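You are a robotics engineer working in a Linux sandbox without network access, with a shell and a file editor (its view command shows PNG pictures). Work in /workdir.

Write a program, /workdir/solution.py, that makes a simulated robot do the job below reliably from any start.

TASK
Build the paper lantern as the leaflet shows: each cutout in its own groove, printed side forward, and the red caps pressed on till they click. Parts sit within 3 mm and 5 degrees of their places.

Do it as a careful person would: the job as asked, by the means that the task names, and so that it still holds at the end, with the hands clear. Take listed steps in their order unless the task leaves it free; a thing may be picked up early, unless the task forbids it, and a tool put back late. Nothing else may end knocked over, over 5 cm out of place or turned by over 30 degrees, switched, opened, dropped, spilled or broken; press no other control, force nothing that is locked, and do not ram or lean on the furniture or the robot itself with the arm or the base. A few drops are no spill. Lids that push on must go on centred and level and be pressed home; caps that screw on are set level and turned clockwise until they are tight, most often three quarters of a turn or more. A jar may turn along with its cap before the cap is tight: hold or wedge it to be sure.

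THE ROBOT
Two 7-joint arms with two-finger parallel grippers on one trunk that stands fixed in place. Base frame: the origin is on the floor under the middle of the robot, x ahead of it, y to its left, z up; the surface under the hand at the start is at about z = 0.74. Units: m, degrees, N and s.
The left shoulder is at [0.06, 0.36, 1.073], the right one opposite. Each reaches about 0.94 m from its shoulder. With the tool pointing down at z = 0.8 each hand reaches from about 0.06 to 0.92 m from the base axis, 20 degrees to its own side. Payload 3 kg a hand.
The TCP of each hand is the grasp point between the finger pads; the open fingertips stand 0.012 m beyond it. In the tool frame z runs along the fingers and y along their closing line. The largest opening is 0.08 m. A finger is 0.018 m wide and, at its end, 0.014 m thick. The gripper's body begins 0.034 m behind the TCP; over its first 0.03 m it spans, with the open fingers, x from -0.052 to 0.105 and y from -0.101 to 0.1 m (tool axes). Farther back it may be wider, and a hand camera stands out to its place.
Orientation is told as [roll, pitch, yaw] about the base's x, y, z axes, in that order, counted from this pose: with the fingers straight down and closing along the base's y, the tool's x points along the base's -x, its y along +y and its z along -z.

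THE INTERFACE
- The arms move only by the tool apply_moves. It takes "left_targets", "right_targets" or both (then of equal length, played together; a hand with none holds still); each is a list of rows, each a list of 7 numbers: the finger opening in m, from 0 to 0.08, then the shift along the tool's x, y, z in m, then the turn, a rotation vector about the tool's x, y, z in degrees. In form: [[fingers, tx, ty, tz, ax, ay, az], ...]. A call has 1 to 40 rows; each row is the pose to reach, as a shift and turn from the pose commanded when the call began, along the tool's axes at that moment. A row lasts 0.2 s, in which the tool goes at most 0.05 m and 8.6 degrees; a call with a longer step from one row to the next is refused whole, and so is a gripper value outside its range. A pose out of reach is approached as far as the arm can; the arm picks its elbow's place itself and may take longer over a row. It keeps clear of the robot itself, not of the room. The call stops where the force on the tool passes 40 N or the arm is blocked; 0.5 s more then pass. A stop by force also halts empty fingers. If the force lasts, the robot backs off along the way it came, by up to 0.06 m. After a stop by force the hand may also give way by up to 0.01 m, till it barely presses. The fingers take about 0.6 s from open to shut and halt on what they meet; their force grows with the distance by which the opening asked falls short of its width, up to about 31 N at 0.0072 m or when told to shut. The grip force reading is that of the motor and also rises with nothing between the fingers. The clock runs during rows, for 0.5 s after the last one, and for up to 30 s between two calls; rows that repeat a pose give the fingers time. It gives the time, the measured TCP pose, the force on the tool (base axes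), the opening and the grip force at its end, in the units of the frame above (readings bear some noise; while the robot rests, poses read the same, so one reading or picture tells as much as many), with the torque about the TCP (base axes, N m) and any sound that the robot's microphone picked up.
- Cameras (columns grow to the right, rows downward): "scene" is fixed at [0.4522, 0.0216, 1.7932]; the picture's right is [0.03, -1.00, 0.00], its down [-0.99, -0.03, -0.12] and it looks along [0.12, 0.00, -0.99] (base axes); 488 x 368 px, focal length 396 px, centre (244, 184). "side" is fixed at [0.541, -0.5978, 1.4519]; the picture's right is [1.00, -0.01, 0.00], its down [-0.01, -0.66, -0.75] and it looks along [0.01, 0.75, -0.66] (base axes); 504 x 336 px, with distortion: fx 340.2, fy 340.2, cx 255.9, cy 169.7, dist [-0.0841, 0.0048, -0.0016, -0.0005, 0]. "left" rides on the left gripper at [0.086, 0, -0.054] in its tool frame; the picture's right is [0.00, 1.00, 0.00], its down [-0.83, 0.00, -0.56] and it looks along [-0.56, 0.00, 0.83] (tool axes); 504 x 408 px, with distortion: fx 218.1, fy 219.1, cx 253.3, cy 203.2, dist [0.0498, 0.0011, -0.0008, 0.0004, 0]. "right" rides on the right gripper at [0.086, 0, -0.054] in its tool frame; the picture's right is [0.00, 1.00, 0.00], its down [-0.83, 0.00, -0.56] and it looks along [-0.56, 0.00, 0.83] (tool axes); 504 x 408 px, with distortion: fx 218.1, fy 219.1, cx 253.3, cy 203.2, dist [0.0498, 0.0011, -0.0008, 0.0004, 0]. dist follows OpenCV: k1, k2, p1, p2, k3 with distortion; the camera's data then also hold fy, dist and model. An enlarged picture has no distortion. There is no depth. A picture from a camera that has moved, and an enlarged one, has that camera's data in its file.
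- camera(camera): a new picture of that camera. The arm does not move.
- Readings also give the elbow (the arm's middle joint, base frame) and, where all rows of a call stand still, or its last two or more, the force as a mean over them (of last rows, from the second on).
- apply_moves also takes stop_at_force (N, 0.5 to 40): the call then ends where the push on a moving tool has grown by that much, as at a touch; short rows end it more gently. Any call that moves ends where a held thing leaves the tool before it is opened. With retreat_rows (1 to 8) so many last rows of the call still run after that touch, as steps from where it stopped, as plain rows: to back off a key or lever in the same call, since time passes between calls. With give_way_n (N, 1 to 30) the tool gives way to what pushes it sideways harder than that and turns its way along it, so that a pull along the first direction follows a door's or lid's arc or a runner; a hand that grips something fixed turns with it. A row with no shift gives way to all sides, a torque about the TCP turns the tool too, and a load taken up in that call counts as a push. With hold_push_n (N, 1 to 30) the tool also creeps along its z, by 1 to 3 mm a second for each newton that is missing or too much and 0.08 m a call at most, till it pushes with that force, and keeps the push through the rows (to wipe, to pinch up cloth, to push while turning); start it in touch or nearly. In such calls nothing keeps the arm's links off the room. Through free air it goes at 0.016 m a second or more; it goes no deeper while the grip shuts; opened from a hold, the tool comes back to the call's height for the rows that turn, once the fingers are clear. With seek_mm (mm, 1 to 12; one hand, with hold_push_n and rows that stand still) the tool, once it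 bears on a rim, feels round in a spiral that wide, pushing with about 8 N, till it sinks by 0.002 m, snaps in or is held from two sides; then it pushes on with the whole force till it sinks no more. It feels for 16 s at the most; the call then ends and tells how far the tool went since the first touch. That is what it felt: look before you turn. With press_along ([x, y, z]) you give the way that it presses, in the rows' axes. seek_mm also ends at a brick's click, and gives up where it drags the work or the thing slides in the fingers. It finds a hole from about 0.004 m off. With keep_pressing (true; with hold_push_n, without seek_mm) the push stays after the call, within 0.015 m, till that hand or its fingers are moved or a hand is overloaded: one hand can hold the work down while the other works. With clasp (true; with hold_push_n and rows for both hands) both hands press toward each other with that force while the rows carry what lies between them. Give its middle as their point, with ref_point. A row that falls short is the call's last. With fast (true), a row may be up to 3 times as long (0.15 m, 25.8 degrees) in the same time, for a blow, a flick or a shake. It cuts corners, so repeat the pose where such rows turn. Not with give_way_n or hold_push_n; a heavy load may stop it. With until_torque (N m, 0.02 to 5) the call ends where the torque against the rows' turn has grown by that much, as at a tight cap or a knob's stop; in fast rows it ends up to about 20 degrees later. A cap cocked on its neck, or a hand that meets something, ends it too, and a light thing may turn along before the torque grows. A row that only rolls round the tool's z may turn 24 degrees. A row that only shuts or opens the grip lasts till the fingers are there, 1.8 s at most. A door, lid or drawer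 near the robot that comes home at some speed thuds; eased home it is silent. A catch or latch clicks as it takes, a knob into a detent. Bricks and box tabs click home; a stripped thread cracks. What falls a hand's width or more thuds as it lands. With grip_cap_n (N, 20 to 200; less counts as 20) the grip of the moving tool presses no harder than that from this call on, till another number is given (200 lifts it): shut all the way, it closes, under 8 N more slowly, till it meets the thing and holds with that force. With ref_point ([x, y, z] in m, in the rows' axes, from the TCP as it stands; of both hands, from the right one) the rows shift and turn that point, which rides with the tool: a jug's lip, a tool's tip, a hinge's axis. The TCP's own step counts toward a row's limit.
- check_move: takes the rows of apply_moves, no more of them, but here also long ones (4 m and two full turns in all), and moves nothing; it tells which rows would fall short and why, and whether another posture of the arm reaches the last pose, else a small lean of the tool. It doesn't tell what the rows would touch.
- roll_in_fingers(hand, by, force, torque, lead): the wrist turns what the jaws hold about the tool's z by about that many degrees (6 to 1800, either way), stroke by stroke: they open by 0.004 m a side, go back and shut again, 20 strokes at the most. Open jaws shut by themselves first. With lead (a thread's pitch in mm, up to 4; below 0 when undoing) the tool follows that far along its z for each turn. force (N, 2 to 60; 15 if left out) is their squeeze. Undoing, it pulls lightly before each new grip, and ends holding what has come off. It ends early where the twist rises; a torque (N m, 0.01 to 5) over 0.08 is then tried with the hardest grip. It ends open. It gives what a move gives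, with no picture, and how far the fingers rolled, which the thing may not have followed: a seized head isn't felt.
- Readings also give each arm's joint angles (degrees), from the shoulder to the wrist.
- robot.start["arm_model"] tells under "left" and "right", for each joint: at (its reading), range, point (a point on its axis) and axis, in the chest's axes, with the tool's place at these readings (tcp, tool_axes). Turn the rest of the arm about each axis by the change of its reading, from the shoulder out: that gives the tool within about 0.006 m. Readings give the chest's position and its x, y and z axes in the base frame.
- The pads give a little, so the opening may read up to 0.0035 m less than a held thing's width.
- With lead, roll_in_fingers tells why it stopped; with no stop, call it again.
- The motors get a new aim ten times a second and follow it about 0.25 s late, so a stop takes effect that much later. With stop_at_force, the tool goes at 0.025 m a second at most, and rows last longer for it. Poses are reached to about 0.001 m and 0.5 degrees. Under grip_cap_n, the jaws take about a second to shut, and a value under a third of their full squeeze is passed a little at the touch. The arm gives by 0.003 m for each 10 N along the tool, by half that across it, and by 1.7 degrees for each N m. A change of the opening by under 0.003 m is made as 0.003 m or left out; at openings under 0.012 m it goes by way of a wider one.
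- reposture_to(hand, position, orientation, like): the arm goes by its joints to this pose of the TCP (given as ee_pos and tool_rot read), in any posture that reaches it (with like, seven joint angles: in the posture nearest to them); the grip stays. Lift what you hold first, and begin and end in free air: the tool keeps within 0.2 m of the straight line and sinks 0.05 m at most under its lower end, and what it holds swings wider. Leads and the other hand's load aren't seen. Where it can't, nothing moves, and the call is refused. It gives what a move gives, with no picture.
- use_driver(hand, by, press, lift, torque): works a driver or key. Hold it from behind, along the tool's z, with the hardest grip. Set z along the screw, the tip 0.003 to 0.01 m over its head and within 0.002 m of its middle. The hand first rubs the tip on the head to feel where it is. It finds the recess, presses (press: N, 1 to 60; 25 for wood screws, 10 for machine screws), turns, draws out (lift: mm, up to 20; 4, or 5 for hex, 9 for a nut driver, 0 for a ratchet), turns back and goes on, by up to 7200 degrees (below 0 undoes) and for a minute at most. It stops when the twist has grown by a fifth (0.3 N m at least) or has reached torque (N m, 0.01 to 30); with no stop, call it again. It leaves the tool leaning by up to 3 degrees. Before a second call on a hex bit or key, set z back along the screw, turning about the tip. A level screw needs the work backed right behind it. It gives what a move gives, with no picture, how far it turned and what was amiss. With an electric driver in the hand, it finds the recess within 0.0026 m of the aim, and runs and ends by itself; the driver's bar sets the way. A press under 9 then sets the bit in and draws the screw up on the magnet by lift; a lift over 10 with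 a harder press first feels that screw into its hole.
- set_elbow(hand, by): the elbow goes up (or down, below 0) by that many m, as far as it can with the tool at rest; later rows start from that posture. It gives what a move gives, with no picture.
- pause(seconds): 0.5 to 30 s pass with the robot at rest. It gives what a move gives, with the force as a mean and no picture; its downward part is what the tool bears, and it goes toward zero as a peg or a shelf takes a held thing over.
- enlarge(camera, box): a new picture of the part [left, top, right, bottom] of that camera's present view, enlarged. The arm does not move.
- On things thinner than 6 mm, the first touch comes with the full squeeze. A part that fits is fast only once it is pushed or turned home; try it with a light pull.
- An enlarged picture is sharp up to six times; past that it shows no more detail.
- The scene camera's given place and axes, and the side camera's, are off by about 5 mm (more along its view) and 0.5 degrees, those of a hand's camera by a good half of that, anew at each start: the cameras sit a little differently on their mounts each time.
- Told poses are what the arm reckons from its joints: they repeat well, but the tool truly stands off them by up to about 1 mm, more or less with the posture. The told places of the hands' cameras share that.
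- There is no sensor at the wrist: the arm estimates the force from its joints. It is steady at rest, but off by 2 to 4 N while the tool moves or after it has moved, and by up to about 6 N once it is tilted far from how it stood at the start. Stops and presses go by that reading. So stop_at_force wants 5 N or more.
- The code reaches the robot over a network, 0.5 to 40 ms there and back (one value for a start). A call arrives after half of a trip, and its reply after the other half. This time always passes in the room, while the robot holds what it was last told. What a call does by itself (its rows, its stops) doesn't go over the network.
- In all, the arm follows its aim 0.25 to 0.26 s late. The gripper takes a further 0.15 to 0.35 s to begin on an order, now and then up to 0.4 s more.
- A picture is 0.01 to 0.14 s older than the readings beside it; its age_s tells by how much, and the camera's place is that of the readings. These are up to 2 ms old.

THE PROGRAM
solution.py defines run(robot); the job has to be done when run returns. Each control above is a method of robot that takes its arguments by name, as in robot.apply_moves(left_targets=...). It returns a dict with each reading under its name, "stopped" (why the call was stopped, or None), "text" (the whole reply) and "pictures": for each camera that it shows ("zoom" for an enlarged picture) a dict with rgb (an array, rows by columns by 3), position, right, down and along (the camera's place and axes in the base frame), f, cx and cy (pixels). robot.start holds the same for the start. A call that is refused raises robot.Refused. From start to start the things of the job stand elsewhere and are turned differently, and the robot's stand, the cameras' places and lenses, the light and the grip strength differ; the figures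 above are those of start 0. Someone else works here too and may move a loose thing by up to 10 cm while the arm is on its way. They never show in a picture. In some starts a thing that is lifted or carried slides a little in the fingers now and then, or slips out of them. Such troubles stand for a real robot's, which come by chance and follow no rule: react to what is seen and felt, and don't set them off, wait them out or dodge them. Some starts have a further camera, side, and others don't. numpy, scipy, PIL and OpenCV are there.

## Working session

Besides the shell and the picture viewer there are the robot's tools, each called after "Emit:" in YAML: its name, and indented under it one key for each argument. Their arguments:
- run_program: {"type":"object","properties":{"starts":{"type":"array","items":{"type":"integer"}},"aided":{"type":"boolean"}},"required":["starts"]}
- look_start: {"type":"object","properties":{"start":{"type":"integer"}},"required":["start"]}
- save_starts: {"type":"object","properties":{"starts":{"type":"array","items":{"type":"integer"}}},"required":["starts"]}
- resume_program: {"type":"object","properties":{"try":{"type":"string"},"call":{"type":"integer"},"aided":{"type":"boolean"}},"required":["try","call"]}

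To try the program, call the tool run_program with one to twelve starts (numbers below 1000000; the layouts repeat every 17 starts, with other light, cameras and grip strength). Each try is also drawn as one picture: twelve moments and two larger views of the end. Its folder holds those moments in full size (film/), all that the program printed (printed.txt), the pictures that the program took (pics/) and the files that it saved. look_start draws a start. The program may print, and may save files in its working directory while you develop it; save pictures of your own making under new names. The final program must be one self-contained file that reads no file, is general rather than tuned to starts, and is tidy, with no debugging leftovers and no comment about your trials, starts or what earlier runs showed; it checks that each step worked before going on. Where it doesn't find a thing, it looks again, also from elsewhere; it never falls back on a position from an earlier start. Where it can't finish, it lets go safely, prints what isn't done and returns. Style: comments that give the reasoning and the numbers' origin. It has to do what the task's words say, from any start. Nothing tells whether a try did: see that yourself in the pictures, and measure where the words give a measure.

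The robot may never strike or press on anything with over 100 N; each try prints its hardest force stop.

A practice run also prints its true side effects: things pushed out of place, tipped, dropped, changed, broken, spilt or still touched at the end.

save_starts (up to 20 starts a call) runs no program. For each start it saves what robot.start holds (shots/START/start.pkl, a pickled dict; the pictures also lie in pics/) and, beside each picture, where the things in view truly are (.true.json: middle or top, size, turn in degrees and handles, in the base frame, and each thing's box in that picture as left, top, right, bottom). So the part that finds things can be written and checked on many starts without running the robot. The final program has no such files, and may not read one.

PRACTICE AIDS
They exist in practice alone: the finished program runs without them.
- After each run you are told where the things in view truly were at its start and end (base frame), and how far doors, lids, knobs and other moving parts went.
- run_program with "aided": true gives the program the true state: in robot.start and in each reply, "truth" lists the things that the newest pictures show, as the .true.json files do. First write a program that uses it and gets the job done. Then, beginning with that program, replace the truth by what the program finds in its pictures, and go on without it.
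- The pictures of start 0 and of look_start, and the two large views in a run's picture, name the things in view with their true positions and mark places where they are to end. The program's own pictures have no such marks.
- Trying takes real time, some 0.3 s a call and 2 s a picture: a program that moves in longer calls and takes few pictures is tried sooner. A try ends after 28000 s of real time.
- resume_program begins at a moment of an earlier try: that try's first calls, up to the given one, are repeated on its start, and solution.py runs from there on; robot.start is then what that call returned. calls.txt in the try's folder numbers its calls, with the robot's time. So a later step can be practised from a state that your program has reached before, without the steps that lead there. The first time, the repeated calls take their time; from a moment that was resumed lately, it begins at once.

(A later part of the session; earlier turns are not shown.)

```bash
cd /workdir; cat dev/hook.py dev/replay.py dev/grab.py dev/sub.py dev/build.py dev/tile.py dev/lib.py; cat runs/011_start0/log.txt | cut -c1-200 | head -150
```

```text
# ---- development only: log, record and draw ----
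import pickle as _pk, time as _tm, os as _os, traceback as _tb, sys as _sys
_LOG = open(_os.environ.get('HOOKLOG', 'log.txt'), 'w'); _REC = []; _VIEWS = []; _ST = {'t': 0.0, 'n': 0, 'truth': {}}
def _log(*a): print(f"{_ST['n']:3d} {_ST['t']:5.1f}", *a, file=_LOG, flush=True)
def _v(x, n=1): return '[' + ' '.join(f'{v:.{n}f}' for v in np.ravel(x)) + ']'
def _p6(T): return _v(T[:3, 3] * 1000) + _v(rotvec(T))
class _Spy:
    def __init__(s, robot): s.r = robot; s.start = robot.start; s.Refused = robot.Refused; _REC.append(('start', None, s.pack(robot.start)))
    def pack(s, o):
        o = dict(o)
        if 'pictures' in o: o['pictures'] = {k: {**p, 'rgb': cv2.imencode('.png', np.ascontiguousarray(p['rgb']))[1]} for k, p in o['pictures'].items()}
        return o
    def __getattr__(s, name):
        def call(**kw):
            o = getattr(s.r, name)(**kw); _ST['n'] += 1; _ST['t'] = o.get('time_s', _ST['t'])
            if not _os.environ.get('HOOKLOG'): _REC.append((name, kw, s.pack(o)))
            if name not in ('enlarge', 'camera'):
                side = 'left' if 'left_targets' in kw or kw.get('hand') == 'left' else 'right'
                extra = {k: v for k, v in kw.items() if 'targets' not in k}
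                words = [l for l in o['text'].splitlines() if not l.startswith(('left_', 'right_', 'chest', 'time_s')) and 'joints allow' not in l]
                rows = kw.get(side + '_targets', [[0] * 7])
                _log('   ', name[:5], side[0], len(rows), _v(np.array(rows[-1][:4]) * 1000), extra or '', '->', _v(np.array(o[side + '_ee_pos']) * 1000), 'F', _v(o[side + '_force']), 'w %.1f g %.0f' % (o[side + '_width'] * 1000, o[side + '_grasp_force']), ' | '.join(words)[:300])
            return o
        return call
_View_init = View.__init__
def _vi(self, *a, **k):
    _View_init(self, *a, **k); self.number = _ST['n']
View.__init__ = _vi
_fit = fit
def fit(views, bodies, others=(), reaches=(4, 2, 1, 0.5), also_free=()):
    before = [b.T for b in bodies]
    O = _fit(views, bodies, others, reaches, also_free)
    for b, T in zip(bodies, before):
        _log('  fit', [v.number for v in views], b.name, '%.2f/%d' % (b.support, b.seen), 'moved', _p6(inverse(T) @ b.T), 'at', _v(b.T[:3, 3] * 1000), '%.1f tilt %.1f' % (heading(b.T), angle_between(b.T[:3, 2], -UP if b.hand else UP)))
    if _os.environ.get('HOOKDRAW'):
        for v in views:
            im = getattr(v, 'drawn', {}); v.drawn = im
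            for b in bodies: im[b.name] = [(o.in_picture()[0], (np.abs(o.residuals()[0]) < 2.5 * o.residuals()[1]) & (o.quality > .15)) for o in O if o.view is v and o.body is b]
            pic = cv2.resize(np.ascontiguousarray(v.rgb), None, fx=2, fy=2, interpolation=cv2.INTER_CUBIC)
            for lst in im.values():
                for px, ok in lst:
                    for p, k in zip(px, ok): cv2.circle(pic, tuple(int(c) for c in ((p + .5) * 2 - .5) * 16), 20, (0, 255, 0) if k else (255, 0, 255), -1, cv2.LINE_AA, 4)
            cv2.imwrite('%s/%03d.jpg' % (_os.environ['HOOKDRAW'], v.number), pic[..., ::-1])
    return O
def _wrap(cls, name, show=None):
    f = getattr(cls, name)
    def g(self, *a, **k):
        if not show: _log(name, *[getattr(x, 'name', getattr(x, 'side', x if isinstance(x, str) else '')) for x in a])
        t = _tm.process_time(); r = f(self, *a, **k)
        if show: _log(name, show(self, r, *a), 'cpu %.1f' % (_tm.process_time() - t))
        return r
    setattr(cls, name, g)
_wrap(Builder, 'plan', lambda s, p, *a: f"{p.part.name} {p.hand.side} cost {p.cost:.1f} grasp {_v(p.grasp[:3, 3] * 1000)} lean {angle_between(p.grasp[:3, 2], -UP):.0f} seat {_v(p.seat[:3, 3] * 1000)} {heading(p.seat):.0f}")
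_wrap(Finder, 'calibrate', lambda s, r: ' '.join(_p6(inverse(MOUNT) @ h.mount.T) + _v(h.base[:3, 3] * 1000) for h in s.bench.hands))
for _c, _n in ((Builder, 'take'), (Builder, 'set_in'), (Finder, 'survey'), (Finder, 'examine')):
    _wrap(_c, _n)
_Trouble_init = Trouble.__init__
def _ti(self, *a):
    _log('TROUBLE', *a); _Trouble_init(self, *a)
Trouble.__init__ = _ti
_run = run
def run(robot):
    try:
        _run(_Spy(robot))
    except BaseException:
        _log(_tb.format_exc()); raise
    finally:
        _log('end cpu %.0f' % _tm.process_time())
        if not _os.environ.get('HOOKLOG'): _pk.dump(_REC, open('rec.pkl', 'wb'))
"""replay.py RUN: run the present source on a recorded try; log in v/log.txt, overlays in v/o/"""
import sys,os,glob,pickle,shutil,cv2
shutil.rmtree('/workdir/v/o',ignore_errors=True); os.makedirs('/workdir/v/o')
os.environ['HOOKLOG']='/workdir/v/log.txt'; os.environ['HOOKDRAW']='/workdir/v/o'
for f in sorted(glob.glob('/workdir/src/[0-9]*.py'))+['/workdir/dev/hook.py']: exec(compile(open(f).read(),f,'exec'))
def unpack(o):
    if 'pictures' in o: o=dict(o,pictures={k:{**p,'rgb':cv2.imdecode(p['rgb'],1)} for k,p in o['pictures'].items()})
    return o
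class End(BaseException): pass
class Fake:
    class Refused(Exception): pass
    def __init__(s,rec,stop): s.rec=rec; s.i=0; s.start=unpack(rec[0][2]); s.stop=stop
    def __getattr__(s,name):
        def call(**kw):
            s.i+=1
            if s.i>=len(s.rec) or s.i>s.stop or s.rec[s.i][0]!=name: print('replay ends at',s.i,name); raise End
            return unpack(s.rec[s.i][2])
        return call
if __name__=='__main__':
    try: run(Fake(pickle.load(open(glob.glob('/workdir/runs/'+sys.argv[1]+'/rec.pkl')[0],'rb')),int(sys.argv[2]) if sys.argv[2:] else 1e9))
    except End: pass
"""helpers: run a replay and keep the views and fits"""
import sys,os; sys.path.insert(0,'/workdir/dev')
exec(open('/workdir/dev/replay.py').read().split("if __name__")[0])
os.environ['HOOKDRAW']=''
FITS=[]
_f2=fit
def fit(views,bodies,others=(),reaches=(4,2,1,.5),also_free=()):
    O=_f2(views,bodies,others,reaches,also_free)
    FITS.append((list(views),[(b.name,b.T,b.hand,b.shape,b.support) for b in bodies],[Body(o.shape,o.T,hand=o.hand,name=o.name) for o in others]))
    return O
def replay(run_,stop=1e9):
    try: run(Fake(pickle.load(open(glob.glob('/workdir/runs/'+run_+'/rec.pkl')[0],'rb')),stop))
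    except End: pass
src=open('/workdir/dev/lib.py').read().split('\n',2)[2]
exec(src)
def sub(p,*pairs):
    p='/workdir/src/'+p; s=open(p).read()
    for a,b in zip(pairs[::2],pairs[1::2]):
        assert a in s,(p,a); s=s.replace(a,b)
    open(p,'w').write(s)
def between(p,a,b,new):
    p='/workdir/src/'+p; s=open(p).read(); i=s.index(a); j=s.index(b,i) if b else len(s)
    open(p,'w').write(s[:i]+new+s[j:])
"""build.py [extra files...]: concatenate src (and dev-only extras) into solution.py"""
import glob,sys
parts=[open(f).read() for f in sorted(glob.glob('/workdir/src/[0-9]*.py'))]+[open(f).read() for f in sys.argv[1:]]
text='\n'.join(parts)
compile(text,'solution.py','exec')
open('/workdir/solution.py','w').write(text)
print(len(text.splitlines()),'lines')
import sys
from PIL import Image, ImageDraw
out=sys.argv[1]; cols=int(sys.argv[2]); sc=float(sys.argv[3]); fs=sys.argv[4:]
rot=False
if fs[0]=='rot': rot=True; fs=fs[1:]
ims=[Image.open(f).convert('RGB') for f in fs]
if rot: ims=[i.rotate(180) for i in ims]
w=int(max(i.size[0] for i in ims)*sc);h=int(max(i.size[1] for i in ims)*sc)
W=Image.new('RGB',(w*cols,h*((len(ims)+cols-1)//cols)))
for k,i in enumerate(ims):
    i=i.resize((int(i.size[0]*sc),int(i.size[1]*sc)),Image.LANCZOS)
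    ImageDraw.Draw(i).text((3,3),fs[k].split('/')[-1],fill=(255,255,0))
    W.paste(i,((k%cols)*w,(k//cols)*h))
W.save(out)
import glob,pickle,sys,os
for f in sorted(glob.glob('/workdir/src/[0-9]*.py')): exec(compile(open(f).read(),f,'exec'))
from PIL import Image
np.set_printoptions(precision=2,suppress=True,linewidth=160)
def load(f): return pickle.load(open(f,'rb'))
def overlay(view,outlines,scale=2,label=''):
    im=cv2.resize(np.ascontiguousarray(view.rgb),None,fx=scale,fy=scale,interpolation=cv2.INTER_CUBIC)
    for o in outlines:
        if o.view is not view: continue
        px=o.in_picture()[0]
        if hasattr(o,'found'): r,n=o.residuals()[:2]; ok=(np.abs(r)<2.5*n)&(o.quality>.15)
        else: ok=np.ones(len(px),bool)
        for p,k in zip(px,ok): cv2.circle(im,tuple(int(v) for v in ((p+.5)*scale-.5)*16),16,(0,255,0) if k else (255,0,255),-1,cv2.LINE_AA,4)
    cv2.putText(im,label,(4,14),0,.5,(255,255,0),1)
    return im
def sheet(ims,cols,out):
    h=max(i.shape[0] for i in ims);w=max(i.shape[1] for i in ims)
    W=np.zeros((h*((len(ims)+cols-1)//cols),w*cols,3),np.uint8)
    for k,i in enumerate(ims): W[k//cols*h:k//cols*h+i.shape[0],k%cols*w:k%cols*w+i.shape[1]]=i
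    Image.fromarray(W).save(out)
def p6(T): return np.r_[T[:3,3]*1000,rotvec(T)]
def fit_dims(make,d,keys,outlines,bodies,sig=0.5):
    """one GN step on dims, given measured outlines"""
    from scipy.optimize import least_squares
    os_=[o for o in outlines if o.body in bodies]
    sh=os_[0].body.shape
    ts=[np.sum((o.points-o.body.shape.a[o.edge])*o.tangents,1)/np.linalg.norm(o.body.shape.b[o.edge]-o.body.shape.a[o.edge],axis=1) for o in os_]
    def res(x):
        dd=dict(d); dd.update(zip(keys,x)); s=make(dd); R=[]
        for o,t in zip(os_,ts):
            keep=o.points; o.points=s.a[o.edge]+t[:,None]*(s.b[o.edge]-s.a[o.edge])
            r,n=o.residuals()[:2]; o.points=keep
            R.append(r/n*np.sqrt(o.quality*o.share))
        return np.r_[np.concatenate(R),(x-x0)/sig]
    x0=np.array([d[k] for k in keys],float)
    r=least_squares(res,x0,loss='cauchy',f_scale=1.5,max_nfev=4,diff_step=None)
    d.update(zip(keys,r.x))
    for b in bodies: b.shape=make(d)
def joint(make,d,keys,O,bodies,free,reach,sig=2.,iters=3):
    """joint GN on dims and poses; bodies: list using make(d) (or dict body->make)"""
    mk=(lambda b:make) if callable(make) else (lambda b:make[id(b)])
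    ts={id(o):np.sum((o.points-o.body.shape.a[o.edge])*o.tangents,1)/np.linalg.norm(o.body.shape.b[o.edge]-o.body.shape.a[o.edge],axis=1) for o in O if o.body in bodies}
    def pts(o,s): return s.a[o.edge]+ts[id(o)][:,None]*(s.b[o.edge]-s.a[o.edge])
    for it in range(iters):
        n=6*len(free); N=n+len(keys); col={id(b):slice(6*i,6*i+6) for i,b in enumerate(free)}
        H=np.zeros((N,N)); g=np.zeros(N)
        for b in free:
            sl=np.r_[np.array(b.slack[:3])*MM,np.radians(b.slack[3:])]; off=inverse(b.prior)@b.T
            H[col[id(b)],col[id(b)]]+=np.diag(sl**-2); g[col[id(b)]]+=np.r_[off[:3,3],np.radians(rotvec(off))]/sl**2
        H[n:,n:]+=np.eye(len(keys))/sig**2
        cache={}
        def sh(b,k):
            key=(id(mk(b)),k)
            if key not in cache: cache[key]=mk(b)(d if k is None else {**d,k:d[k]+.01})
            return cache[key]
        for o in O:
            if o.body in bodies: o.points=pts(o,sh(o.body,None))
            r,noise,P,G=o.residuals(); J=np.zeros((len(r),N))
            mv=[(o.body,o.view.place(o.body),1),(o.view.mount,o.view.camera,-1)]+([] if o.body.hand else [(o.view.carrier,o.view.carrier.T,-1)])
            for b,T,s in mv:
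                if id(b) in col: J[:,col[id(b)]]=s*np.c_[G@T[:3,:3],np.cross(P-T[:3,3],G)@T[:3,:3]]
            if o.body in bodies:
                GL=G@o.view.place(o.body)[:3,:3]
                for i,k in enumerate(keys): J[:,n+i]=np.sum(GL*(pts(o,sh(o.body,k))-o.points),1)/.01
            w=o.quality*o.share/noise**2/(1+(r/np.maximum(2*noise,reach*MM/2))**2)**2
            H+=J.T@(J*w[:,None]); g+=J.T@(w*r)
        C=np.linalg.inv(H); st=-C@g
        for b in free: b.nudge(st[col[id(b)]])
        for i,k in enumerate(keys): d[k]+=st[n+i]
        for b in bodies: b.shape=mk(b)(d)
    return dict(zip(keys,np.sqrt(np.diag(C))[n:]))
def measure_all(V,B,reach,others=()):
    O=[Outline(v,b,[*B,*others]) for v in V for b in B]; O=[o for o in O if len(o.points)]
    for o in O: o.measure(reach*MM)
    return O
def showd(d,s): print(', '.join(f"{k}={d[k]:.2f}"+(f"({s[k]:.2f})" if k in s else '') for k in d))
  0   0.0 survey
  1   2.4     apply l 9 [80.0 205.1 143.7 1.3]  -> [328.3 390.2 1102.7] F [1.9 1.5 1.2] w 80.0 g 0 
  2   4.6     apply r 8 [80.0 -166.6 -90.5 -93.8]  -> [646.0 -329.4 1112.6] F [-1.1 -1.5 -1.1] w 80.0 g 0 
  4   7.3     apply r 11 [80.0 299.5 -60.5 101.9]  -> [330.0 -389.9 1103.1] F [-1.2 -1.5 -0.5] w 80.0 g 0 
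  5   9.9     apply l 10 [80.0 -316.4 -30.1 -10.4]  -> [644.9 360.2 1112.8] F [1.8 0.5 -1.8] w 80.0 g 0 
  7  12.5     apply l 10 [80.0 299.8 29.8 101.1]  -> [328.7 390.2 1104.2] F [1.6 0.0 -2.4] w 80.0 g 0 
  8  15.8     apply r 14 [80.0 -286.4 339.9 -10.4]  -> [615.5 -49.0 1112.7] F [-0.6 -1.0 0.0] w 80.0 g 0 
 10  22.2     apply r 16 [80.0 -36.7 147.8 41.6]  -> [638.5 98.9 1061.9] F [-1.6 -2.4 0.1] w 80.0 g 0 
 11  22.2   fit [11] frame 0.95/640 moved [-0.3 0.5 0.1][0.1 0.1 0.3] at [612.3 118.4 748.1] -90.2 tilt 0.2
 12  24.2     apply r 6 [80.0 15.6 21.5 29.3]  -> [613.9 86.7 1032.8] F [0.1 -0.4 -1.2] w 80.0 g 0 
 13  24.2   fit [13]  0.92/597 moved [-0.7 -0.4 0.4][0.1 -0.1 0.0] at [612.0 119.0 748.5] -90.1 tilt 0.2
 14  27.3     apply r 12 [80.0 -31.2 39.0 0.3]  -> [603.0 135.8 1032.7] F [-0.5 -2.1 -0.8] w 80.0 g 0 
 15  27.3   fit [15]  0.90/703 moved [0.9 -0.0 0.7][-0.2 -0.2 -0.0] at [612.3 121.4 748.7] -90.2 tilt 0.1
 16  31.9     apply r 19 [80.0 -67.5 -31.9 -0.3]  -> [651.9 78.8 1032.8] F [-0.8 -0.6 -0.7] w 80.0 g 0 
 17  31.9   fit [17]  0.92/657 moved [0.2 0.8 0.3][0.1 0.1 -0.1] at [613.2 118.2 748.3] -90.2 tilt 0.3
 19  36.0     apply r 17 [80.0 361.9 438.7 -69.0]  -> [328.7 -389.3 1103.0] F [-1.3 -2.6 -0.9] w 80.0 g 0 
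 20  39.0     apply l 12 [80.0 -277.1 -249.3 69.8]  -> [605.6 141.3 1033.3] F [1.9 1.4 -0.1] w 80.0 g 0 
 21  39.0   fit [21]  0.94/618 moved [1.4 1.6 -1.5][0.1 -0.3 -0.2] at [620.0 116.9 746.6] -90.4 tilt 0.3
 22  41.5     apply l 9 [80.0 -17.7 33.1 0.1]  -> [638.9 158.8 1033.7] F [0.7 1.6 -2.9] w 80.0 g 0 
 23  41.5   fit [23]  0.94/703 moved [1.6 0.5 -1.7][-0.1 -0.3 -0.2] at [614.8 114.7 746.4] -90.3 tilt 0.3
 24  46.0     apply l 19 [80.0 -67.0 -31.2 0.5]  -> [609.4 91.3 1032.6] F [0.7 0.7 1.0] w 80.0 g 0 
 25  46.0   fit [25]  0.95/608 moved [-1.5 1.4 -1.6][0.2 0.1 -0.2] at [619.7 123.8 746.5] -90.3 tilt 0.4
 26  46.0   fit [13, 15, 17, 18, 21, 23, 25, 26] frame 0.93/4907 moved [0.1 0.1 -0.2][0.0 -0.0 0.3] at [614.5 120.1 747.5] -90.0 tilt 0.1
 26  46.0   fit [13, 15, 17, 18, 21, 23, 25, 26]  0.99/73 moved [0.0 0.0 0.0][0.0 0.0 0.0] at [0.0 0.0 0.0] 0.0 tilt 180.0
 26  46.0 calibrate [-1.0 -2.2 -3.5][0.3 0.3 -0.3] [-2.2 1.6 2.1][0.1 0.2 -0.1] cpu 1.7
 26  46.0   fit [3, 6, 9] mat 0.85/205 moved [0.0 -0.5 -1.7][0.0 -0.1 0.0] at [690.5 120.0 738.3] 90.0 tilt 0.1
 27  50.7     apply l 8 [80.0 98.5 -167.5 62.8]  -> [646.3 -99.5 969.4] F [0.7 1.4 0.5] w 80.0 g 0 
 28  50.7   fit [28] stand 0.96/94 moved [-0.1 1.5 -0.3][0.3 -0.0 -0.0] at [757.5 -99.9 747.7] -90.0 tilt 0.3
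 28  50.7   fit [28] card 1.00/130 moved [-0.1 1.4 -0.4][0.7 0.0 0.0] at [697.4 -99.9 753.6] -90.0 tilt 0.2
 28  50.7   fit [28] card 1.00/98 moved [-0.2 0.8 -0.7][-0.4 0.0 0.0] at [736.8 -99.8 753.3] -90.0 tilt 0.4
 28  50.7   fit [28] card 0.99/88 moved [-0.2 0.8 -0.6][0.1 -0.0 -0.1] at [776.8 -99.8 753.4] -90.1 tilt 0.4
 28  50.7   fit [28] card 0.38/78 moved [-1.8 -0.2 0.2][0.3 -0.0 0.2] at [815.8 -98.2 754.2] -89.8 tilt 5.3
 28  50.7   fit [28] stand 0.96/94 moved [-0.1 1.5 -0.4][0.3 -0.0 -0.0] at [737.5 -99.9 747.6] -90.0 tilt 0.3
 28  50.7   fit [28] card 1.00/130 moved [-0.1 1.4 -0.4][0.7 0.0 0.0] at [697.4 -99.9 753.6] -90.0 tilt 0.2
 28  50.7   fit [28] card 1.00/98 moved [-0.2 0.8 -0.7][-0.4 0.0 0.0] at [736.8 -99.8 753.3] -90.0 tilt 0.4
 28  50.7   fit [28] card 0.99/88 moved [-0.2 0.8 -0.6][0.1 -0.0 -0.1] at [776.8 -99.8 753.4] -90.1 tilt 0.4
 29  54.6     apply l 13 [80.0 -3.2 439.7 -0.5]  -> [648.8 340.6 970.3] F [0.9 1.0 -1.4] w 80.0 g 0 
 30  54.6   fit [30] stand 0.97/94 moved [-0.5 -0.7 0.1][0.4 0.2 0.1] at [757.3 340.5 748.1] -89.9 tilt 0.4
 30  54.6   fit [30] card 0.99/131 moved [-0.4 -0.9 -0.2][-0.4 0.1 0.0] at [697.1 340.4 753.8] -90.0 tilt 0.1
 30  54.6   fit [30] card 1.00/100 moved [-0.3 -1.1 -0.2][-0.6 0.0 -0.0] at [736.9 340.3 753.8] -90.0 tilt 2.1
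 30  54.6   fit [30] card 1.00/87 moved [-0.3 -0.3 -0.3][-0.6 0.0 -0.1] at [777.7 340.3 753.7] -90.1 tilt 0.4
 30  54.6   fit [30] card 1.00/80 moved [-0.4 0.1 -0.1][-0.3 0.0 -0.1] at [818.1 340.4 753.9] -90.1 tilt 0.7
 30  54.6 examine roof
 31  58.2     apply l 8 [80.0 111.0 1.7 35.9]  -> [537.2 342.0 934.4] F [1.9 0.5 0.3] w 80.0 g 0 
 32  58.2   fit [32] roof 0.97/367 moved [-0.0 0.1 -1.9][3.9 -1.8 0.3] at [536.1 344.0 745.9] 158.8 tilt 0.1
 33  61.2     apply l 10 [80.0 10.9 13.4 9.7]  -> [537.6 359.4 924.5] F [3.0 -0.7 -1.8] w 80.0 g 0 
 34  61.2   fit [32, 34] roof 0.88/840 moved [0.1 0.2 0.5][0.0 -0.0 -0.0] at [535.9 343.8 746.4] 158.8 tilt 0.1
 34  61.2   fit [32, 34] roof 0.96/841 moved [-0.0 -0.0 0.0][-0.1 0.0 -0.0] at [535.9 343.9 746.5] 158.7 tilt 0.1
 34  61.2 examine tealight
 35  65.2     apply l 15 [80.0 -6.3 -211.0 -178.4]  -> [329.1 390.4 1103.1] F [1.4 1.5 -0.7] w 80.0 g 0 
 36  68.1     apply r 12 [80.0 -272.0 233.3 163.8]  -> [601.5 -156.1 939.0] F [0.2 -2.7 0.0] w 80.0 g 0 
 37  68.1   fit [37] tealight 1.00/88 moved [-0.3 -0.1 1.1][0.2 -0.1 0.0] at [601.7 -160.1 749.1] -0.0 tilt 0.2
 38  70.9     apply r 10 [80.0 11.0 -14.3 7.2]  -> [608.4 -173.0 932.1] F [-1.3 1.2 -0.9] w 80.0 g 0 
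 39  70.9   fit [37, 39] tealight 0.84/181 moved [-0.6 -0.6 2.3][0.8 -0.0 0.0] at [601.1 -160.7 751.4] -0.0 tilt 1.0
 39  70.9   fit [37, 39] tealight 0.81/179 moved [-0.0 0.0 -0.2][-0.3 0.2 0.0] at [601.0 -160.7 751.2] 0.0 tilt 0.7
 39  70.9 examine tealight
 40  73.6     apply r 10 [80.0 -19.3 68.8 -6.4]  -> [539.2 -190.5 938.2] F [-0.1 -2.4 -1.1] w 80.0 g 0 
 41  73.6   fit [41] tealight 0.66/86 moved [-1.3 -4.1 2.0][-12.5 4.6 -0.0] at [538.6 -192.4 748.6] -0.4 tilt 4.9
 42  76.4     apply r 10 [80.0 11.3 -12.3 6.5]  -> [544.4 -206.6 931.9] F [0.2 -0.9 -0.2] w 80.0 g 0 
 43  76.4   fit [41, 43] tealight 0.99/180 moved [-1.0 -0.8 0.6][-3.1 3.4 -0.0] at [537.6 -193.3 749.1] -0.2 tilt 0.5
 43  76.4   fit [41, 43] tealight 1.00/180 moved [0.0 -0.0 -0.0][-0.0 -0.0 -0.0] at [537.6 -193.3 749.1] -0.2 tilt 0.4
 43  76.4 examine cap
 44  78.8     apply r 8 [80.0 -124.6 -77.8 2.7]  -> [548.4 -59.3 928.5] F [-0.6 -1.6 -0.1] w 80.0 g 0 
 45  78.8   fit [45] cap 1.00/56 moved [-0.1 -0.8 0.4][0.1 0.1 -0.0] at [549.5 -62.6 748.4] 0.0 tilt 0.2
 46  81.5     apply r 10 [80.0 10.5 12.4 5.0]  -> [534.2 -67.5 923.5] F [0.9 -1.2 1.0] w 80.0 g 0 
 47  81.5   fit [45, 47] cap 0.97/114 moved [-0.2 -0.4 0.7][0.5 0.1 0.0] at [549.3 -63.1 749.1] 0.0 tilt 0.7
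 47  81.5   fit [45, 47] cap 1.00/112 moved [0.1 -0.0 0.0][0.0 -0.3 -0.0] at [549.3 -63.1 749.2] -0.0 tilt 0.7
 47  81.5 examine cap
 48  83.8     apply r 8 [80.0 -103.4 -202.6 -5.5]  -> [701.8 -222.0 929.1] F [0.4 -0.5 -0.2] w 80.0 g 0 
 49  83.8   fit [49] cap 1.00/56 moved [-0.1 0.6 1.1][0.5 -0.2 -0.0] at [699.6 -224.9 749.1] -0.0 tilt 0.5
 50  86.5     apply r 10 [80.0 11.1 14.5 5.6]  -> [683.3 -224.5 923.8] F [-0.1 -0.6 -0.5] w 80.0 g 0 
 51  86.5   fit [49, 51] cap 0.97/114 moved [-0.2 -0.2 0.2][-0.2 0.2 -0.0] at [699.4 -225.1 749.3] 0.0 tilt 0.3
 51  86.5   fit [49, 51] cap 1.00/114 moved [0.1 0.0 -0.1][0.0 -0.5 -0.0] at [699.5 -225.0 749.3] -0.0 tilt 0.6
 51  86.5 plan tealight left cost 3.0 grasp [0.0 0.0 21.6] lean 8 seat [42.0 88.0 14.0] 0 cpu 1.1
 51  86.5 take 
 52  90.8     apply r 13 [80.0 354.5 -165.5 -176.8]  -> [329.7 -389.0 1102.1] F [-0.1 0.3 -0.8] w 80.0 g 0 
 53  95.2     apply l 19 [50.9 -207.6 -583.5 177.7]  -> [536.9 -193.2 927.1] F [-1.1 0.4 0.0] w 51.0 g 0 
 54  95.2   fit [54] tealight 1.00/95 moved [1.7 -0.4 -1.4][-0.2 -0.2 -0.0] at [539.3 -193.7 747.7] -0.2 tilt 0.2
 55 100.9     apply l 5 [50.9 15.7 1.1 116.6] {'stop_at_force': 8.0} -> [537.9 -193.8 809.7] F [-0.2 0.3 -0.4] w 51.0 g 0 
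 56 100.9   fit [54, 56] tealight 0.94/217 moved [-0.1 -0.1 -0.1][-0.7 -0.3 0.0] at [539.2 -193.8 747.6] -0.2 tilt 0.8
 57 101.7     apply l 1 [50.9 2.2 -0.3 14.9]  -> [537.4 -193.0 795.3] F [0.3 0.7 -1.1] w 51.0 g 0 
 58 103.6     apply l 3 [50.9 3.6 -0.3 24.7] {'stop_at_force': 8.0} -> [537.6 -193.6 769.3] F [1.2 1.0 1.5] w 51.0 g 0 
 59 105.2     apply l 1 [0.0 0.0 0.0 0.0]  -> [537.6 -193.6 769.3] F [1.1 1.0 1.5] w 35.4 g 31 
 60 107.2     apply l 7 [0.0 -23.9 1.9 -162.6]  -> [537.1 -192.9 933.9] F [0.6 1.0 -2.7] w 35.4 g 31 
 60 107.2 set_in left 
 61 109.8     apply l 10 [0.0 308.1 59.5 -44.4]  -> [699.3 79.3 933.5] F [1.2 1.4 0.0] w 35.4 g 31 
 63 109.8   fit [62, 63] frame 0.99/841 moved [0.3 0.4 -0.3][0.2 0.2 0.0] at [615.0 119.7 747.2] -89.9 tilt 0.3
 63 109.8   fit [62, 63] tealight 0.97/107 moved [0.2 -0.3 0.6][-1.2 -1.2 0.0] at [2.9 0.2 20.6] 70.4 tilt 7.6
 64 116.5     apply l 6 [0.0 18.6 2.0 137.5] {'stop_at_force': 8.0} -> [701.8 77.4 794.7] F [-0.4 0.0 -1.2] w 35.4 g 31 
 66 116.5   fit [65, 66] frame 1.00/405 moved [0.0 -0.1 0.0][-0.0 -0.1 -0.0] at [614.9 119.7 747.2] -90.0 tilt 0.3
 66 116.5   fit [65, 66] tealight 0.98/127 moved [0.4 0.8 0.6][0.9 -0.5 0.0] at [3.6 0.3 19.8] 70.4 tilt 8.7
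 67 117.9     apply l 3 [0.0 -0.2 -0.4 0.7] {'stop_at_force': 8.0} -> [701.3 77.4 794.6] F [-0.1 0.3 -1.0] w 35.4 g 30 
 69 117.9   fit [68, 69] frame 0.99/406 moved [-0.2 -0.1 0.3][0.0 0.0 -0.0] at [614.8 119.9 747.4] -90.0 tilt 0.3
 69 117.9   fit [68, 69] tealight 0.99/127 moved [-0.1 -0.4 -0.2][-0.5 0.2 -0.0] at [3.3 0.3 20.1] 70.4 tilt 8.2
 70 119.1     apply l 2 [0.0 -0.1 0.2 0.4]  -> [701.4 77.6 794.1] F [-0.1 0.9 -1.9] w 35.4 g 30 
 71 120.5     apply l 3 [0.0 2.1 0.4 14.8] {'stop_at_force': 8.0} -> [701.6 77.2 782.8] F [-0.8 1.0 1.0] w 35.4 g 31 stopped in row 3 (left hand): the force on the tool changed by as much as was asked
 72 121.6     apply l 1 [45.9 0.0 0.0 0.0]  -> [701.6 77.2 782.7] F [-0.9 1.0 0.8] w 46.4 g 0 
 73 122.9     apply l 4 [45.9 -5.6 -1.1 -39.6]  -> [701.5 77.3 822.6] F [-0.8 -0.3 -1.3] w 46.4 g 0 
 74 122.9   fit [74] frame 0.99/229 moved [0.0 0.1 0.5][-0.1 0.2 0.0] at [614.8 119.8 747.9] -89.9 tilt 0.4
 74 122.9   fit [74] tealight 0.96/75 moved [-0.4 -0.8 0.1][-0.8 0.3 0.0] at [702.7 76.9 762.0] 20.1 tilt 0.6
 74 122.9 plan tealight left cost 4.7 grasp [0.0 0.0 20.5] lean 0 seat [-42.0 88.0 14.0] 20 cpu 0.6
 74 122.9 take 
 75 125.2     apply l 5 [45.9 -14.6 -2.8 -102.9]  -> [701.6 77.8 926.1] F [0.1 1.7 -0.9] w 46.4 g 0 
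 76 128.2     apply l 12 [50.9 -234.7 -102.9 38.1]  -> [599.9 -161.0 925.0] F [-0.2 1.2 0.6] w 51.3 g 0 
 77 128.2   fit [77] tealight 1.00/92 moved [1.3 0.3 -3.0][-0.9 -0.1 0.0] at [602.3 -160.4 748.2] 0.0 tilt 0.1
 78 133.8     apply l 5 [50.9 -1.4 0.3 116.0] {'stop_at_force': 8.0} -> [601.1 -160.5 808.6] F [0.9 1.2 0.5] w 51.3 g 0 
 79 133.8   fit [77, 79] tealight 1.00/204 moved [0.1 -0.0 -0.3][0.1 -0.1 0.0] at [602.4 -160.4 747.9] 0.0 tilt 0.2
 80 134.6     apply l 1 [50.9 0.3 0.2 15.1]  -> [600.9 -159.7 793.9] F [1.6 1.0 0.9] w 51.3 g 0 
 81 136.6     apply l 3 [50.9 0.1 -0.0 25.0] {'stop_at_force': 8.0} -> [601.3 -160.0 768.5] F [2.6 -0.6 1.4] w 51.3 g 0 
 82 138.2     apply l 1 [0.0 0.0 0.0 0.0]  -> [601.3 -159.9 768.5] F [2.5 -0.5 1.2] w 35.4 g 31 
 83 140.1     apply l 7 [0.0 -0.6 0.1 -164.0]  -> [600.5 -159.0 932.0] F [1.6 0.8 -0.3] w 35.4 g 31 
 83 140.1 set_in left 
 84 142.9     apply l 11 [0.0 74.0 328.9 -0.1]  -> [700.3 163.0 931.7] F [1.1 -0.4 -0.6] w 35.4 g 31 
 86 142.9   fit [85, 86] frame 0.96/1061 moved [-1.1 0.0 -0.7][-0.1 -0.3 -0.5] at [614.8 120.9 747.3] -90.4 tilt 0.1
 86 142.9   fit [85, 86] tealight 0.99/104 moved [-0.5 0.2 0.0][-0.4 -0.8 0.0] at [0.8 -0.1 20.4] 150.0 tilt 0.6
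 87 149.6     apply l 6 [0.0 -1.2 -0.6 137.7] {'stop_at_force': 8.0} -> [701.6 161.3 794.2] F [0.5 -0.9 0.1] w 35.4 g 31 
 89 149.6   fit [88, 89] frame 0.88/326 moved [1.2 0.0 0.0][-0.1 -0.1 0.5] at [614.9 119.7 747.3] -90.0 tilt 0.0
 89 149.6   fit [88, 89] tealight 0.98/121 moved [0.1 0.1 0.1][0.1 -0.2 0.0] at [0.8 0.0 20.4] 150.0 tilt 0.8
 90 150.8     apply l 2 [0.0 -0.5 0.1 0.0]  -> [701.9 160.0 794.2] F [0.4 0.4 0.1] w 35.4 g 31 
 91 152.2     apply l 3 [0.0 -0.2 0.1 15.0] {'stop_at_force': 8.0} -> [702.1 160.2 782.8] F [1.0 0.7 2.9] w 35.4 g 31 stopped in row 3 (left hand): the force on the tool changed by as much as was aske
 92 153.3     apply l 1 [45.9 0.0 0.0 0.0]  -> [702.0 160.2 782.8] F [0.9 0.7 3.0] w 45.5 g 0 
 93 154.6     apply l 4 [45.9 0.7 0.0 -40.0]  -> [701.4 161.2 822.3] F [0.1 1.0 0.2] w 45.5 g 0 
 94 154.6   fit [94] frame 0.98/253 moved [-0.2 0.1 0.3][0.0 0.1 -0.0] at [615.0 119.8 747.6] -90.0 tilt 0.1
 94 154.6   fit [94] tealight 1.00/71 moved [1.1 -0.6 0.2][-0.2 -0.6 0.0] at [703.4 160.7 761.8] -40.0 tilt 0.5
 94 154.6 plan diffuser left cost 5.9 grasp [15.0 2.6 101.0] lean 2 seat [0.0 45.0 14.0] 180 cpu 0.3
 94 154.6 take 
 95 156.7     apply l 5 [45.9 1.8 -0.0 -102.0]  -> [702.5 161.5 925.0] F [0.0 0.7 -1.3] w 45.5 g 0 
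 96 158.8     apply l 8 [22.1 145.2 170.8 -18.2]  -> [813.0 356.0 944.4] F [1.3 1.0 -0.7] w 22.3 g 0 
 97 158.8   fit [97] diffuser 0.97/118 moved [-0.0 1.2 -0.5][0.5 -0.1 0.2] at [816.9 340.4 753.4] 90.0 tilt 0.1
 98 161.8     apply l 4 [22.1 -0.6 -1.8 49.6] {'stop_at_force': 8.0} -> [813.1 355.6 894.9] F [1.4 2.5 -0.2] w 22.3 g 0 
 99 161.8   fit [97, 99] diffuser 0.95/234 moved [-0.0 0.1 0.4][0.0 0.0 -0.0] at [816.8 340.3 753.8] 90.0 tilt 0.1
100 162.7     apply l 1 [22.1 -0.5 -0.7 14.9]  -> [812.2 354.7 880.0] F [0.2 1.9 -1.2] w 22.3 g 0 
101 164.6     apply l 3 [22.1 -0.0 -0.7 25.0] {'stop_at_force': 8.0} -> [812.4 355.0 855.6] F [0.3 2.6 1.4] w 22.3 g 0 
102 165.8     apply l 1 [0.0 0.0 0.0 0.0]  -> [812.4 355.1 854.3] F [0.7 2.3 1.6] w 1.2 g 31 
103 167.7     apply l 7 [0.0 0.1 4.4 -157.4]  -> [812.5 354.5 1011.8] F [1.6 -0.1 -1.5] w 1.2 g 32 
103 167.7 set_in left 
104 170.1     apply l 9 [0.0 -220.7 -154.1 -4.6]  -> [658.4 133.6 1012.2] F [0.8 2.0 -0.8] w 1.2 g 31 
106 170.1   fit [105, 106] frame 0.97/897 moved [0.0 0.5 -0.3][0.2 -0.1 0.0] at [615.5 119.8 747.3] -90.0 tilt 0.2
106 170.1   fit [105, 106] diffuser 1.00/142 moved [-0.1 0.0 0.4][-0.0 0.1 0.0] at [-15.1 -0.0 99.8] -0.0 tilt 0.1
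107 172.8     apply l 3 [0.0 1.0 -0.1 39.7] {'stop_at_force': 8.0} -> [658.7 134.7 971.8] F [0.4 2.7 1.2] w 1.2 g 30 
109 172.8   fit [108, 109] frame 0.96/861 moved [0.2 -0.3 0.2][-0.0 0.0 -0.0] at [615.2 119.6 747.4] -90.0 tilt 0.2
109 172.8   fit [108, 109] diffuser 0.99/142 moved [0.0 -0.1 -0.1][-0.0 -0.0 0.0] at [-15.1 0.1 99.9] -0.1 tilt 0.1
110 174.0     apply l 2 [0.0 -0.1 -0.6 -0.6]  -> [657.9 134.7 972.8] F [0.6 3.1 0.7] w 1.2 g 31 
111 178.4     apply l 19 [0.0 -0.2 0.1 93.3] {'stop_at_force': 8.0} -> [658.6 134.8 879.3] F [1.5 1.5 1.0] w 1.2 g 31 
112 179.3     apply l 1 [14.0 0.0 0.0 0.0]  -> [658.6 134.8 879.3] F [1.5 1.4 1.3] w 14.2 g 0 
113 180.6     apply l 4 [14.0 0.1 0.1 -40.0]  -> [658.1 135.0 919.6] F [2.1 1.0 -2.0] w 14.2 g 0 
114 180.6   fit [114] frame 0.93/551 moved [-0.0 -0.3 -0.1][-0.0 0.0 -0.0] at [614.8 119.6 747.3] -90.0 tilt 0.2
114 180.6   fit [114] diffuser 1.00/107 moved [0.1 -0.6 0.1][-0.1 -0.0 0.1] at [660.4 119.7 761.6] 90.1 tilt 0.3
114 180.6 plan star left cost 3.0 grasp [-15.0 -2.6 101.0] lean 2 seat [0.0 30.0 14.0] 0 cpu 0.1
114 180.6 take 
```

```bash
cd /workdir; time python dev/replay.py 011_start0; grep -v "apply\|pause" v/log.txt | cut -c1-170 | sed -n '1,200p' | awk 'NR>10' | tail -75
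```

```text
Not done: the star isn't where it was
 28  50.7   fit [28] card 1.00/98 moved [-0.1 0.3 -0.6][-0.2 0.0 0.0] at [736.3 -99.9 753.4] -90.0 tilt 0.2
 28  50.7   fit [28] card 0.99/88 moved [-0.2 0.4 -0.4][-0.1 -0.0 -0.1] at [776.4 -99.8 753.6] -90.1 tilt 0.1
 28  50.7   fit [28] card 0.38/78 moved [-2.0 -0.1 -0.0][0.6 -0.0 0.3] at [815.9 -98.0 754.0] -89.7 tilt 5.4
 28  50.7   fit [28] stand 0.96/94 moved [-0.1 0.7 -0.3][0.3 0.0 0.0] at [736.7 -99.9 747.7] -90.0 tilt 0.3
 28  50.7   fit [28] card 1.00/130 moved [-0.0 0.7 -0.3][0.2 0.0 0.1] at [696.7 -100.0 753.7] -89.9 tilt 0.2
 28  50.7   fit [28] card 1.00/98 moved [-0.1 0.3 -0.6][-0.2 0.0 0.0] at [736.3 -99.9 753.4] -90.0 tilt 0.2
 28  50.7   fit [28] card 0.99/88 moved [-0.2 0.4 -0.4][-0.1 -0.0 -0.1] at [776.4 -99.8 753.6] -90.1 tilt 0.1
 30  54.6   fit [30] stand 0.97/94 moved [-0.5 0.6 0.2][0.4 0.2 0.1] at [756.6 340.5 748.2] -89.9 tilt 0.5
 30  54.6   fit [30] card 0.99/131 moved [-0.3 0.4 -0.1][0.1 0.1 0.0] at [696.4 340.3 753.9] -90.0 tilt 0.2
 30  54.6   fit [30] card 1.00/100 moved [-0.3 -0.5 -0.3][-0.6 0.0 -0.0] at [735.5 340.3 753.7] -90.0 tilt 2.6
 30  54.6   fit [30] card 1.00/87 moved [-0.3 0.1 -0.2][-0.2 0.0 -0.0] at [776.1 340.3 753.8] -90.0 tilt 0.2
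 30  54.6   fit [30] card 0.99/80 moved [-0.3 0.0 0.1][0.0 0.0 -0.2] at [816.0 340.3 754.1] -90.2 tilt 0.0
 30  54.6 examine roof
 32  58.2   fit [32] roof 0.73/430 moved [0.4 0.2 0.4][1.1 -0.8 -0.2] at [535.4 343.5 748.4] 158.8 tilt 3.3
 34  61.2   fit [32, 34] roof 0.88/840 moved [0.5 0.0 -1.6][-1.1 -3.1 -0.0] at [535.0 343.6 746.7] 158.8 tilt 0.1
 34  61.2   fit [32, 34] roof 0.94/840 moved [-0.0 -0.0 0.0][0.0 -0.0 -0.0] at [535.0 343.6 746.7] 158.7 tilt 0.1
 34  61.2 examine tealight
 37  68.1   fit [37] tealight 0.99/88 moved [0.0 -0.4 1.0][0.2 -0.1 0.0] at [602.5 -159.9 749.0] -0.0 tilt 0.2
 39  70.9   fit [37, 39] tealight 0.79/181 moved [-0.6 -0.7 2.1][0.8 0.0 0.0] at [601.9 -160.6 751.1] 0.0 tilt 1.0
 39  70.9   fit [37, 39] tealight 0.80/179 moved [-0.1 -0.0 -0.1][-0.2 0.2 0.0] at [601.9 -160.6 751.1] 0.0 tilt 0.8
 39  70.9 examine tealight
 41  73.6   fit [41] tealight 1.00/88 moved [0.1 0.1 0.1][0.3 0.1 -0.0] at [538.6 -192.9 748.1] 0.0 tilt 0.3
 43  76.4   fit [41, 43] tealight 0.98/180 moved [-0.2 -0.3 0.7][0.2 -0.1 -0.0] at [538.4 -193.2 748.8] -0.0 tilt 0.4
 43  76.4   fit [41, 43] tealight 1.00/180 moved [-0.0 -0.0 0.0][-0.1 0.1 -0.0] at [538.4 -193.2 748.9] -0.0 tilt 0.4
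 43  76.4 examine cap
 45  78.8   fit [45] cap 1.00/56 moved [-0.2 -0.2 0.2][-0.0 0.1 0.0] at [550.4 -62.5 748.2] -0.0 tilt 0.1
 47  81.5   fit [45, 47] cap 0.97/115 moved [-0.2 -0.4 0.7][0.5 0.3 0.0] at [550.2 -62.9 748.9] 0.0 tilt 0.6
 47  81.5   fit [45, 47] cap 1.00/113 moved [0.1 0.0 0.1][0.3 -0.6 0.0] at [550.3 -62.9 748.9] -0.0 tilt 0.8
 47  81.5 examine cap
 49  83.8   fit [49] cap 1.00/56 moved [-0.1 -0.0 1.0][0.5 -0.2 -0.0] at [700.5 -224.8 749.0] -0.0 tilt 0.5
 51  86.5   fit [49, 51] cap 0.96/114 moved [-0.1 -0.1 -0.0][-0.2 0.3 -0.0] at [700.4 -224.8 749.0] 0.0 tilt 0.3
 51  86.5   fit [49, 51] cap 1.00/114 moved [0.1 0.0 -0.0][0.1 -0.5 -0.0] at [700.5 -224.8 749.0] -0.0 tilt 0.5
 51  86.5 plan tealight left cost 3.0 grasp [0.0 0.0 21.6] lean 8 seat [42.0 88.0 14.0] 0 cpu 1.3
 51  86.5 take 
 54  95.2   fit [54] tealight 1.00/95 moved [-0.2 -0.8 -1.1][-0.2 -0.2 -0.0] at [538.3 -194.0 747.7] -0.0 tilt 0.2
 56 100.9   fit [54, 56] tealight 0.93/217 moved [0.4 -0.6 -0.2][-0.8 -0.4 0.0] at [538.2 -194.2 747.5] 0.0 tilt 0.8
 60 107.2 set_in left 
 63 109.8   fit [62, 63] frame 0.99/841 moved [0.2 -0.0 -0.3][0.2 0.1 0.0] at [614.0 119.3 747.2] -89.9 tilt 0.3
 63 109.8   fit [62, 63] tealight 0.97/107 moved [0.2 -0.2 0.6][-1.2 -1.1 0.0] at [2.7 0.2 20.7] 70.1 tilt 7.6
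 66 116.5   fit [65, 66] frame 1.00/409 moved [-0.1 -0.1 0.0][-0.0 -0.1 -0.0] at [613.9 119.4 747.2] -89.9 tilt 0.3
 66 116.5   fit [65, 66] tealight 0.98/125 moved [0.4 0.8 0.6][0.9 -0.6 0.0] at [3.5 0.3 19.9] 70.2 tilt 8.6
 69 117.9   fit [68, 69] frame 0.99/408 moved [-0.2 -0.1 0.2][0.0 0.0 -0.0] at [613.8 119.6 747.5] -89.9 tilt 0.3
 69 117.9   fit [68, 69] tealight 0.99/125 moved [-0.1 -0.4 -0.2][-0.5 0.2 -0.0] at [3.2 0.3 20.2] 70.2 tilt 8.1
 74 122.9   fit [74] frame 0.99/231 moved [-0.4 0.1 0.5][-0.1 0.3 0.0] at [613.8 119.5 748.0] -89.9 tilt 0.4
 74 122.9   fit [74] tealight 0.96/75 moved [0.0 0.2 0.0][-0.8 0.3 0.0] at [701.7 76.6 762.1] 20.1 tilt 0.6
 74 122.9 plan tealight left cost 4.7 grasp [0.0 0.0 20.5] lean 0 seat [-42.0 88.0 14.0] 20 cpu 0.7
 74 122.9 take 
 77 128.2   fit [77] tealight 1.00/92 moved [1.2 -1.0 -2.8][-0.9 -0.3 0.0] at [601.6 -160.6 748.2] 0.0 tilt 0.2
 79 133.8   fit [77, 79] tealight 1.00/203 moved [0.6 -0.0 -0.4][0.1 -0.1 0.0] at [601.7 -160.6 747.9] 0.0 tilt 0.2
 83 140.1 set_in left 
 86 142.9   fit [85, 86] frame 0.96/1059 moved [1.0 -0.3 -0.7][-0.1 -0.3 -0.1] at [614.0 120.6 747.3] -90.4 tilt 0.1
 86 142.9   fit [85, 86] tealight 0.99/105 moved [-0.6 0.3 0.1][-0.4 -0.8 0.0] at [0.7 -0.1 20.5] 150.0 tilt 0.7
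 89 149.6   fit [88, 89] frame 0.88/326 moved [0.1 -0.1 0.1][-0.1 -0.0 0.1] at [613.9 119.5 747.4] -90.0 tilt 0.0
 89 149.6   fit [88, 89] tealight 0.98/121 moved [0.1 0.1 0.1][0.1 -0.2 0.0] at [0.7 0.1 20.4] 150.0 tilt 0.9
 94 154.6   fit [94] frame 0.98/253 moved [-0.1 0.2 0.2][0.1 0.0 -0.0] at [614.1 119.5 747.5] -90.0 tilt 0.1
 94 154.6   fit [94] tealight 0.99/72 moved [0.0 -0.1 0.2][-0.2 -0.5 0.0] at [702.5 160.4 761.9] -40.0 tilt 0.5
 94 154.6 plan diffuser left cost 5.9 grasp [15.0 2.6 101.0] lean 2 seat [0.0 45.0 14.0] 180 cpu 0.3
 94 154.6 take 
 97 158.8   fit [97] stand 0.84/157 moved [0.3 -0.2 -0.9][-0.3 0.1 -0.1] at [755.9 340.2 747.3] -90.0 tilt 0.3
 97 158.8   fit [97] diffuser 0.97/118 moved [0.2 -0.6 0.4][-0.4 0.1 -0.0] at [816.0 340.0 753.3] 90.1 tilt 0.1
 99 161.8   fit [97, 99] diffuser 0.95/255 moved [0.5 0.2 0.5][0.0 0.0 -0.0] at [815.8 340.0 753.8] 90.0 tilt 0.1
103 167.7 set_in left 
106 170.1   fit [105, 106] frame 0.96/901 moved [0.1 -0.0 -0.2][0.1 -0.1 0.0] at [614.6 119.4 747.3] -90.0 tilt 0.2
106 170.1   fit [105, 106] diffuser 1.00/142 moved [-0.0 -0.0 0.5][-0.1 0.1 0.0] at [-15.3 0.0 99.9] -0.0 tilt 0.2
109 172.8   fit [108, 109] frame 0.96/863 moved [0.1 -0.3 0.2][-0.0 0.0 -0.0] at [614.3 119.2 747.5] -90.0 tilt 0.2
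109 172.8   fit [108, 109] diffuser 0.99/142 moved [0.0 -0.1 -0.0][-0.0 -0.0 0.0] at [-15.2 0.1 100.0] -0.1 tilt 0.1
114 180.6   fit [114] frame 0.93/552 moved [-0.0 0.1 -0.1][-0.0 0.0 -0.0] at [613.9 119.3 747.4] -90.0 tilt 0.2
114 180.6   fit [114] diffuser 1.00/109 moved [-0.4 -0.1 0.4][-0.1 0.0 0.1] at [659.5 119.8 761.9] 90.1 tilt 0.3
114 180.6 plan star left cost 4.8 grasp [-15.0 0.0 101.0] lean 0 seat [0.0 30.0 14.0] 0 cpu 0.2
114 180.6 take 
117 183.7   fit [117] stand 0.79/224 moved [0.2 0.0 0.4][-0.1 -0.0 0.0] at [755.4 340.0 747.7] -90.0 tilt 0.3
117 183.7   fit [117] star 0.77/115 moved [0.1 -0.1 0.2][-0.1 -0.1 -0.2] at [733.7 339.7 753.6] -89.9 tilt 3.1
119 186.8   fit [117, 119] star 0.65/265 moved [-0.6 -0.9 0.1][-0.5 0.0 -0.2] at [732.8 339.7 753.8] -89.8 tilt 3.6
119 186.8 TROUBLE the star isn't where it was
119 186.8 end cpu 22
real	0m22.842s
user	0m21.471s
sys	0m0.844s
```

View /workdir/start0/pics/000_side.png

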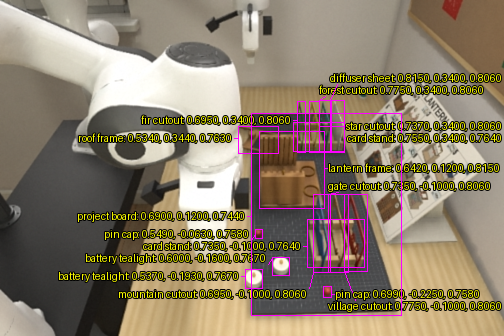

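```bash
cd /workdir; python dev/tile.py v/t.png 2 0.9 v/o/117.jpg v/o/119.jpg v/o/097.jpg v/o/099.jpg
```

```text
(no output)
```

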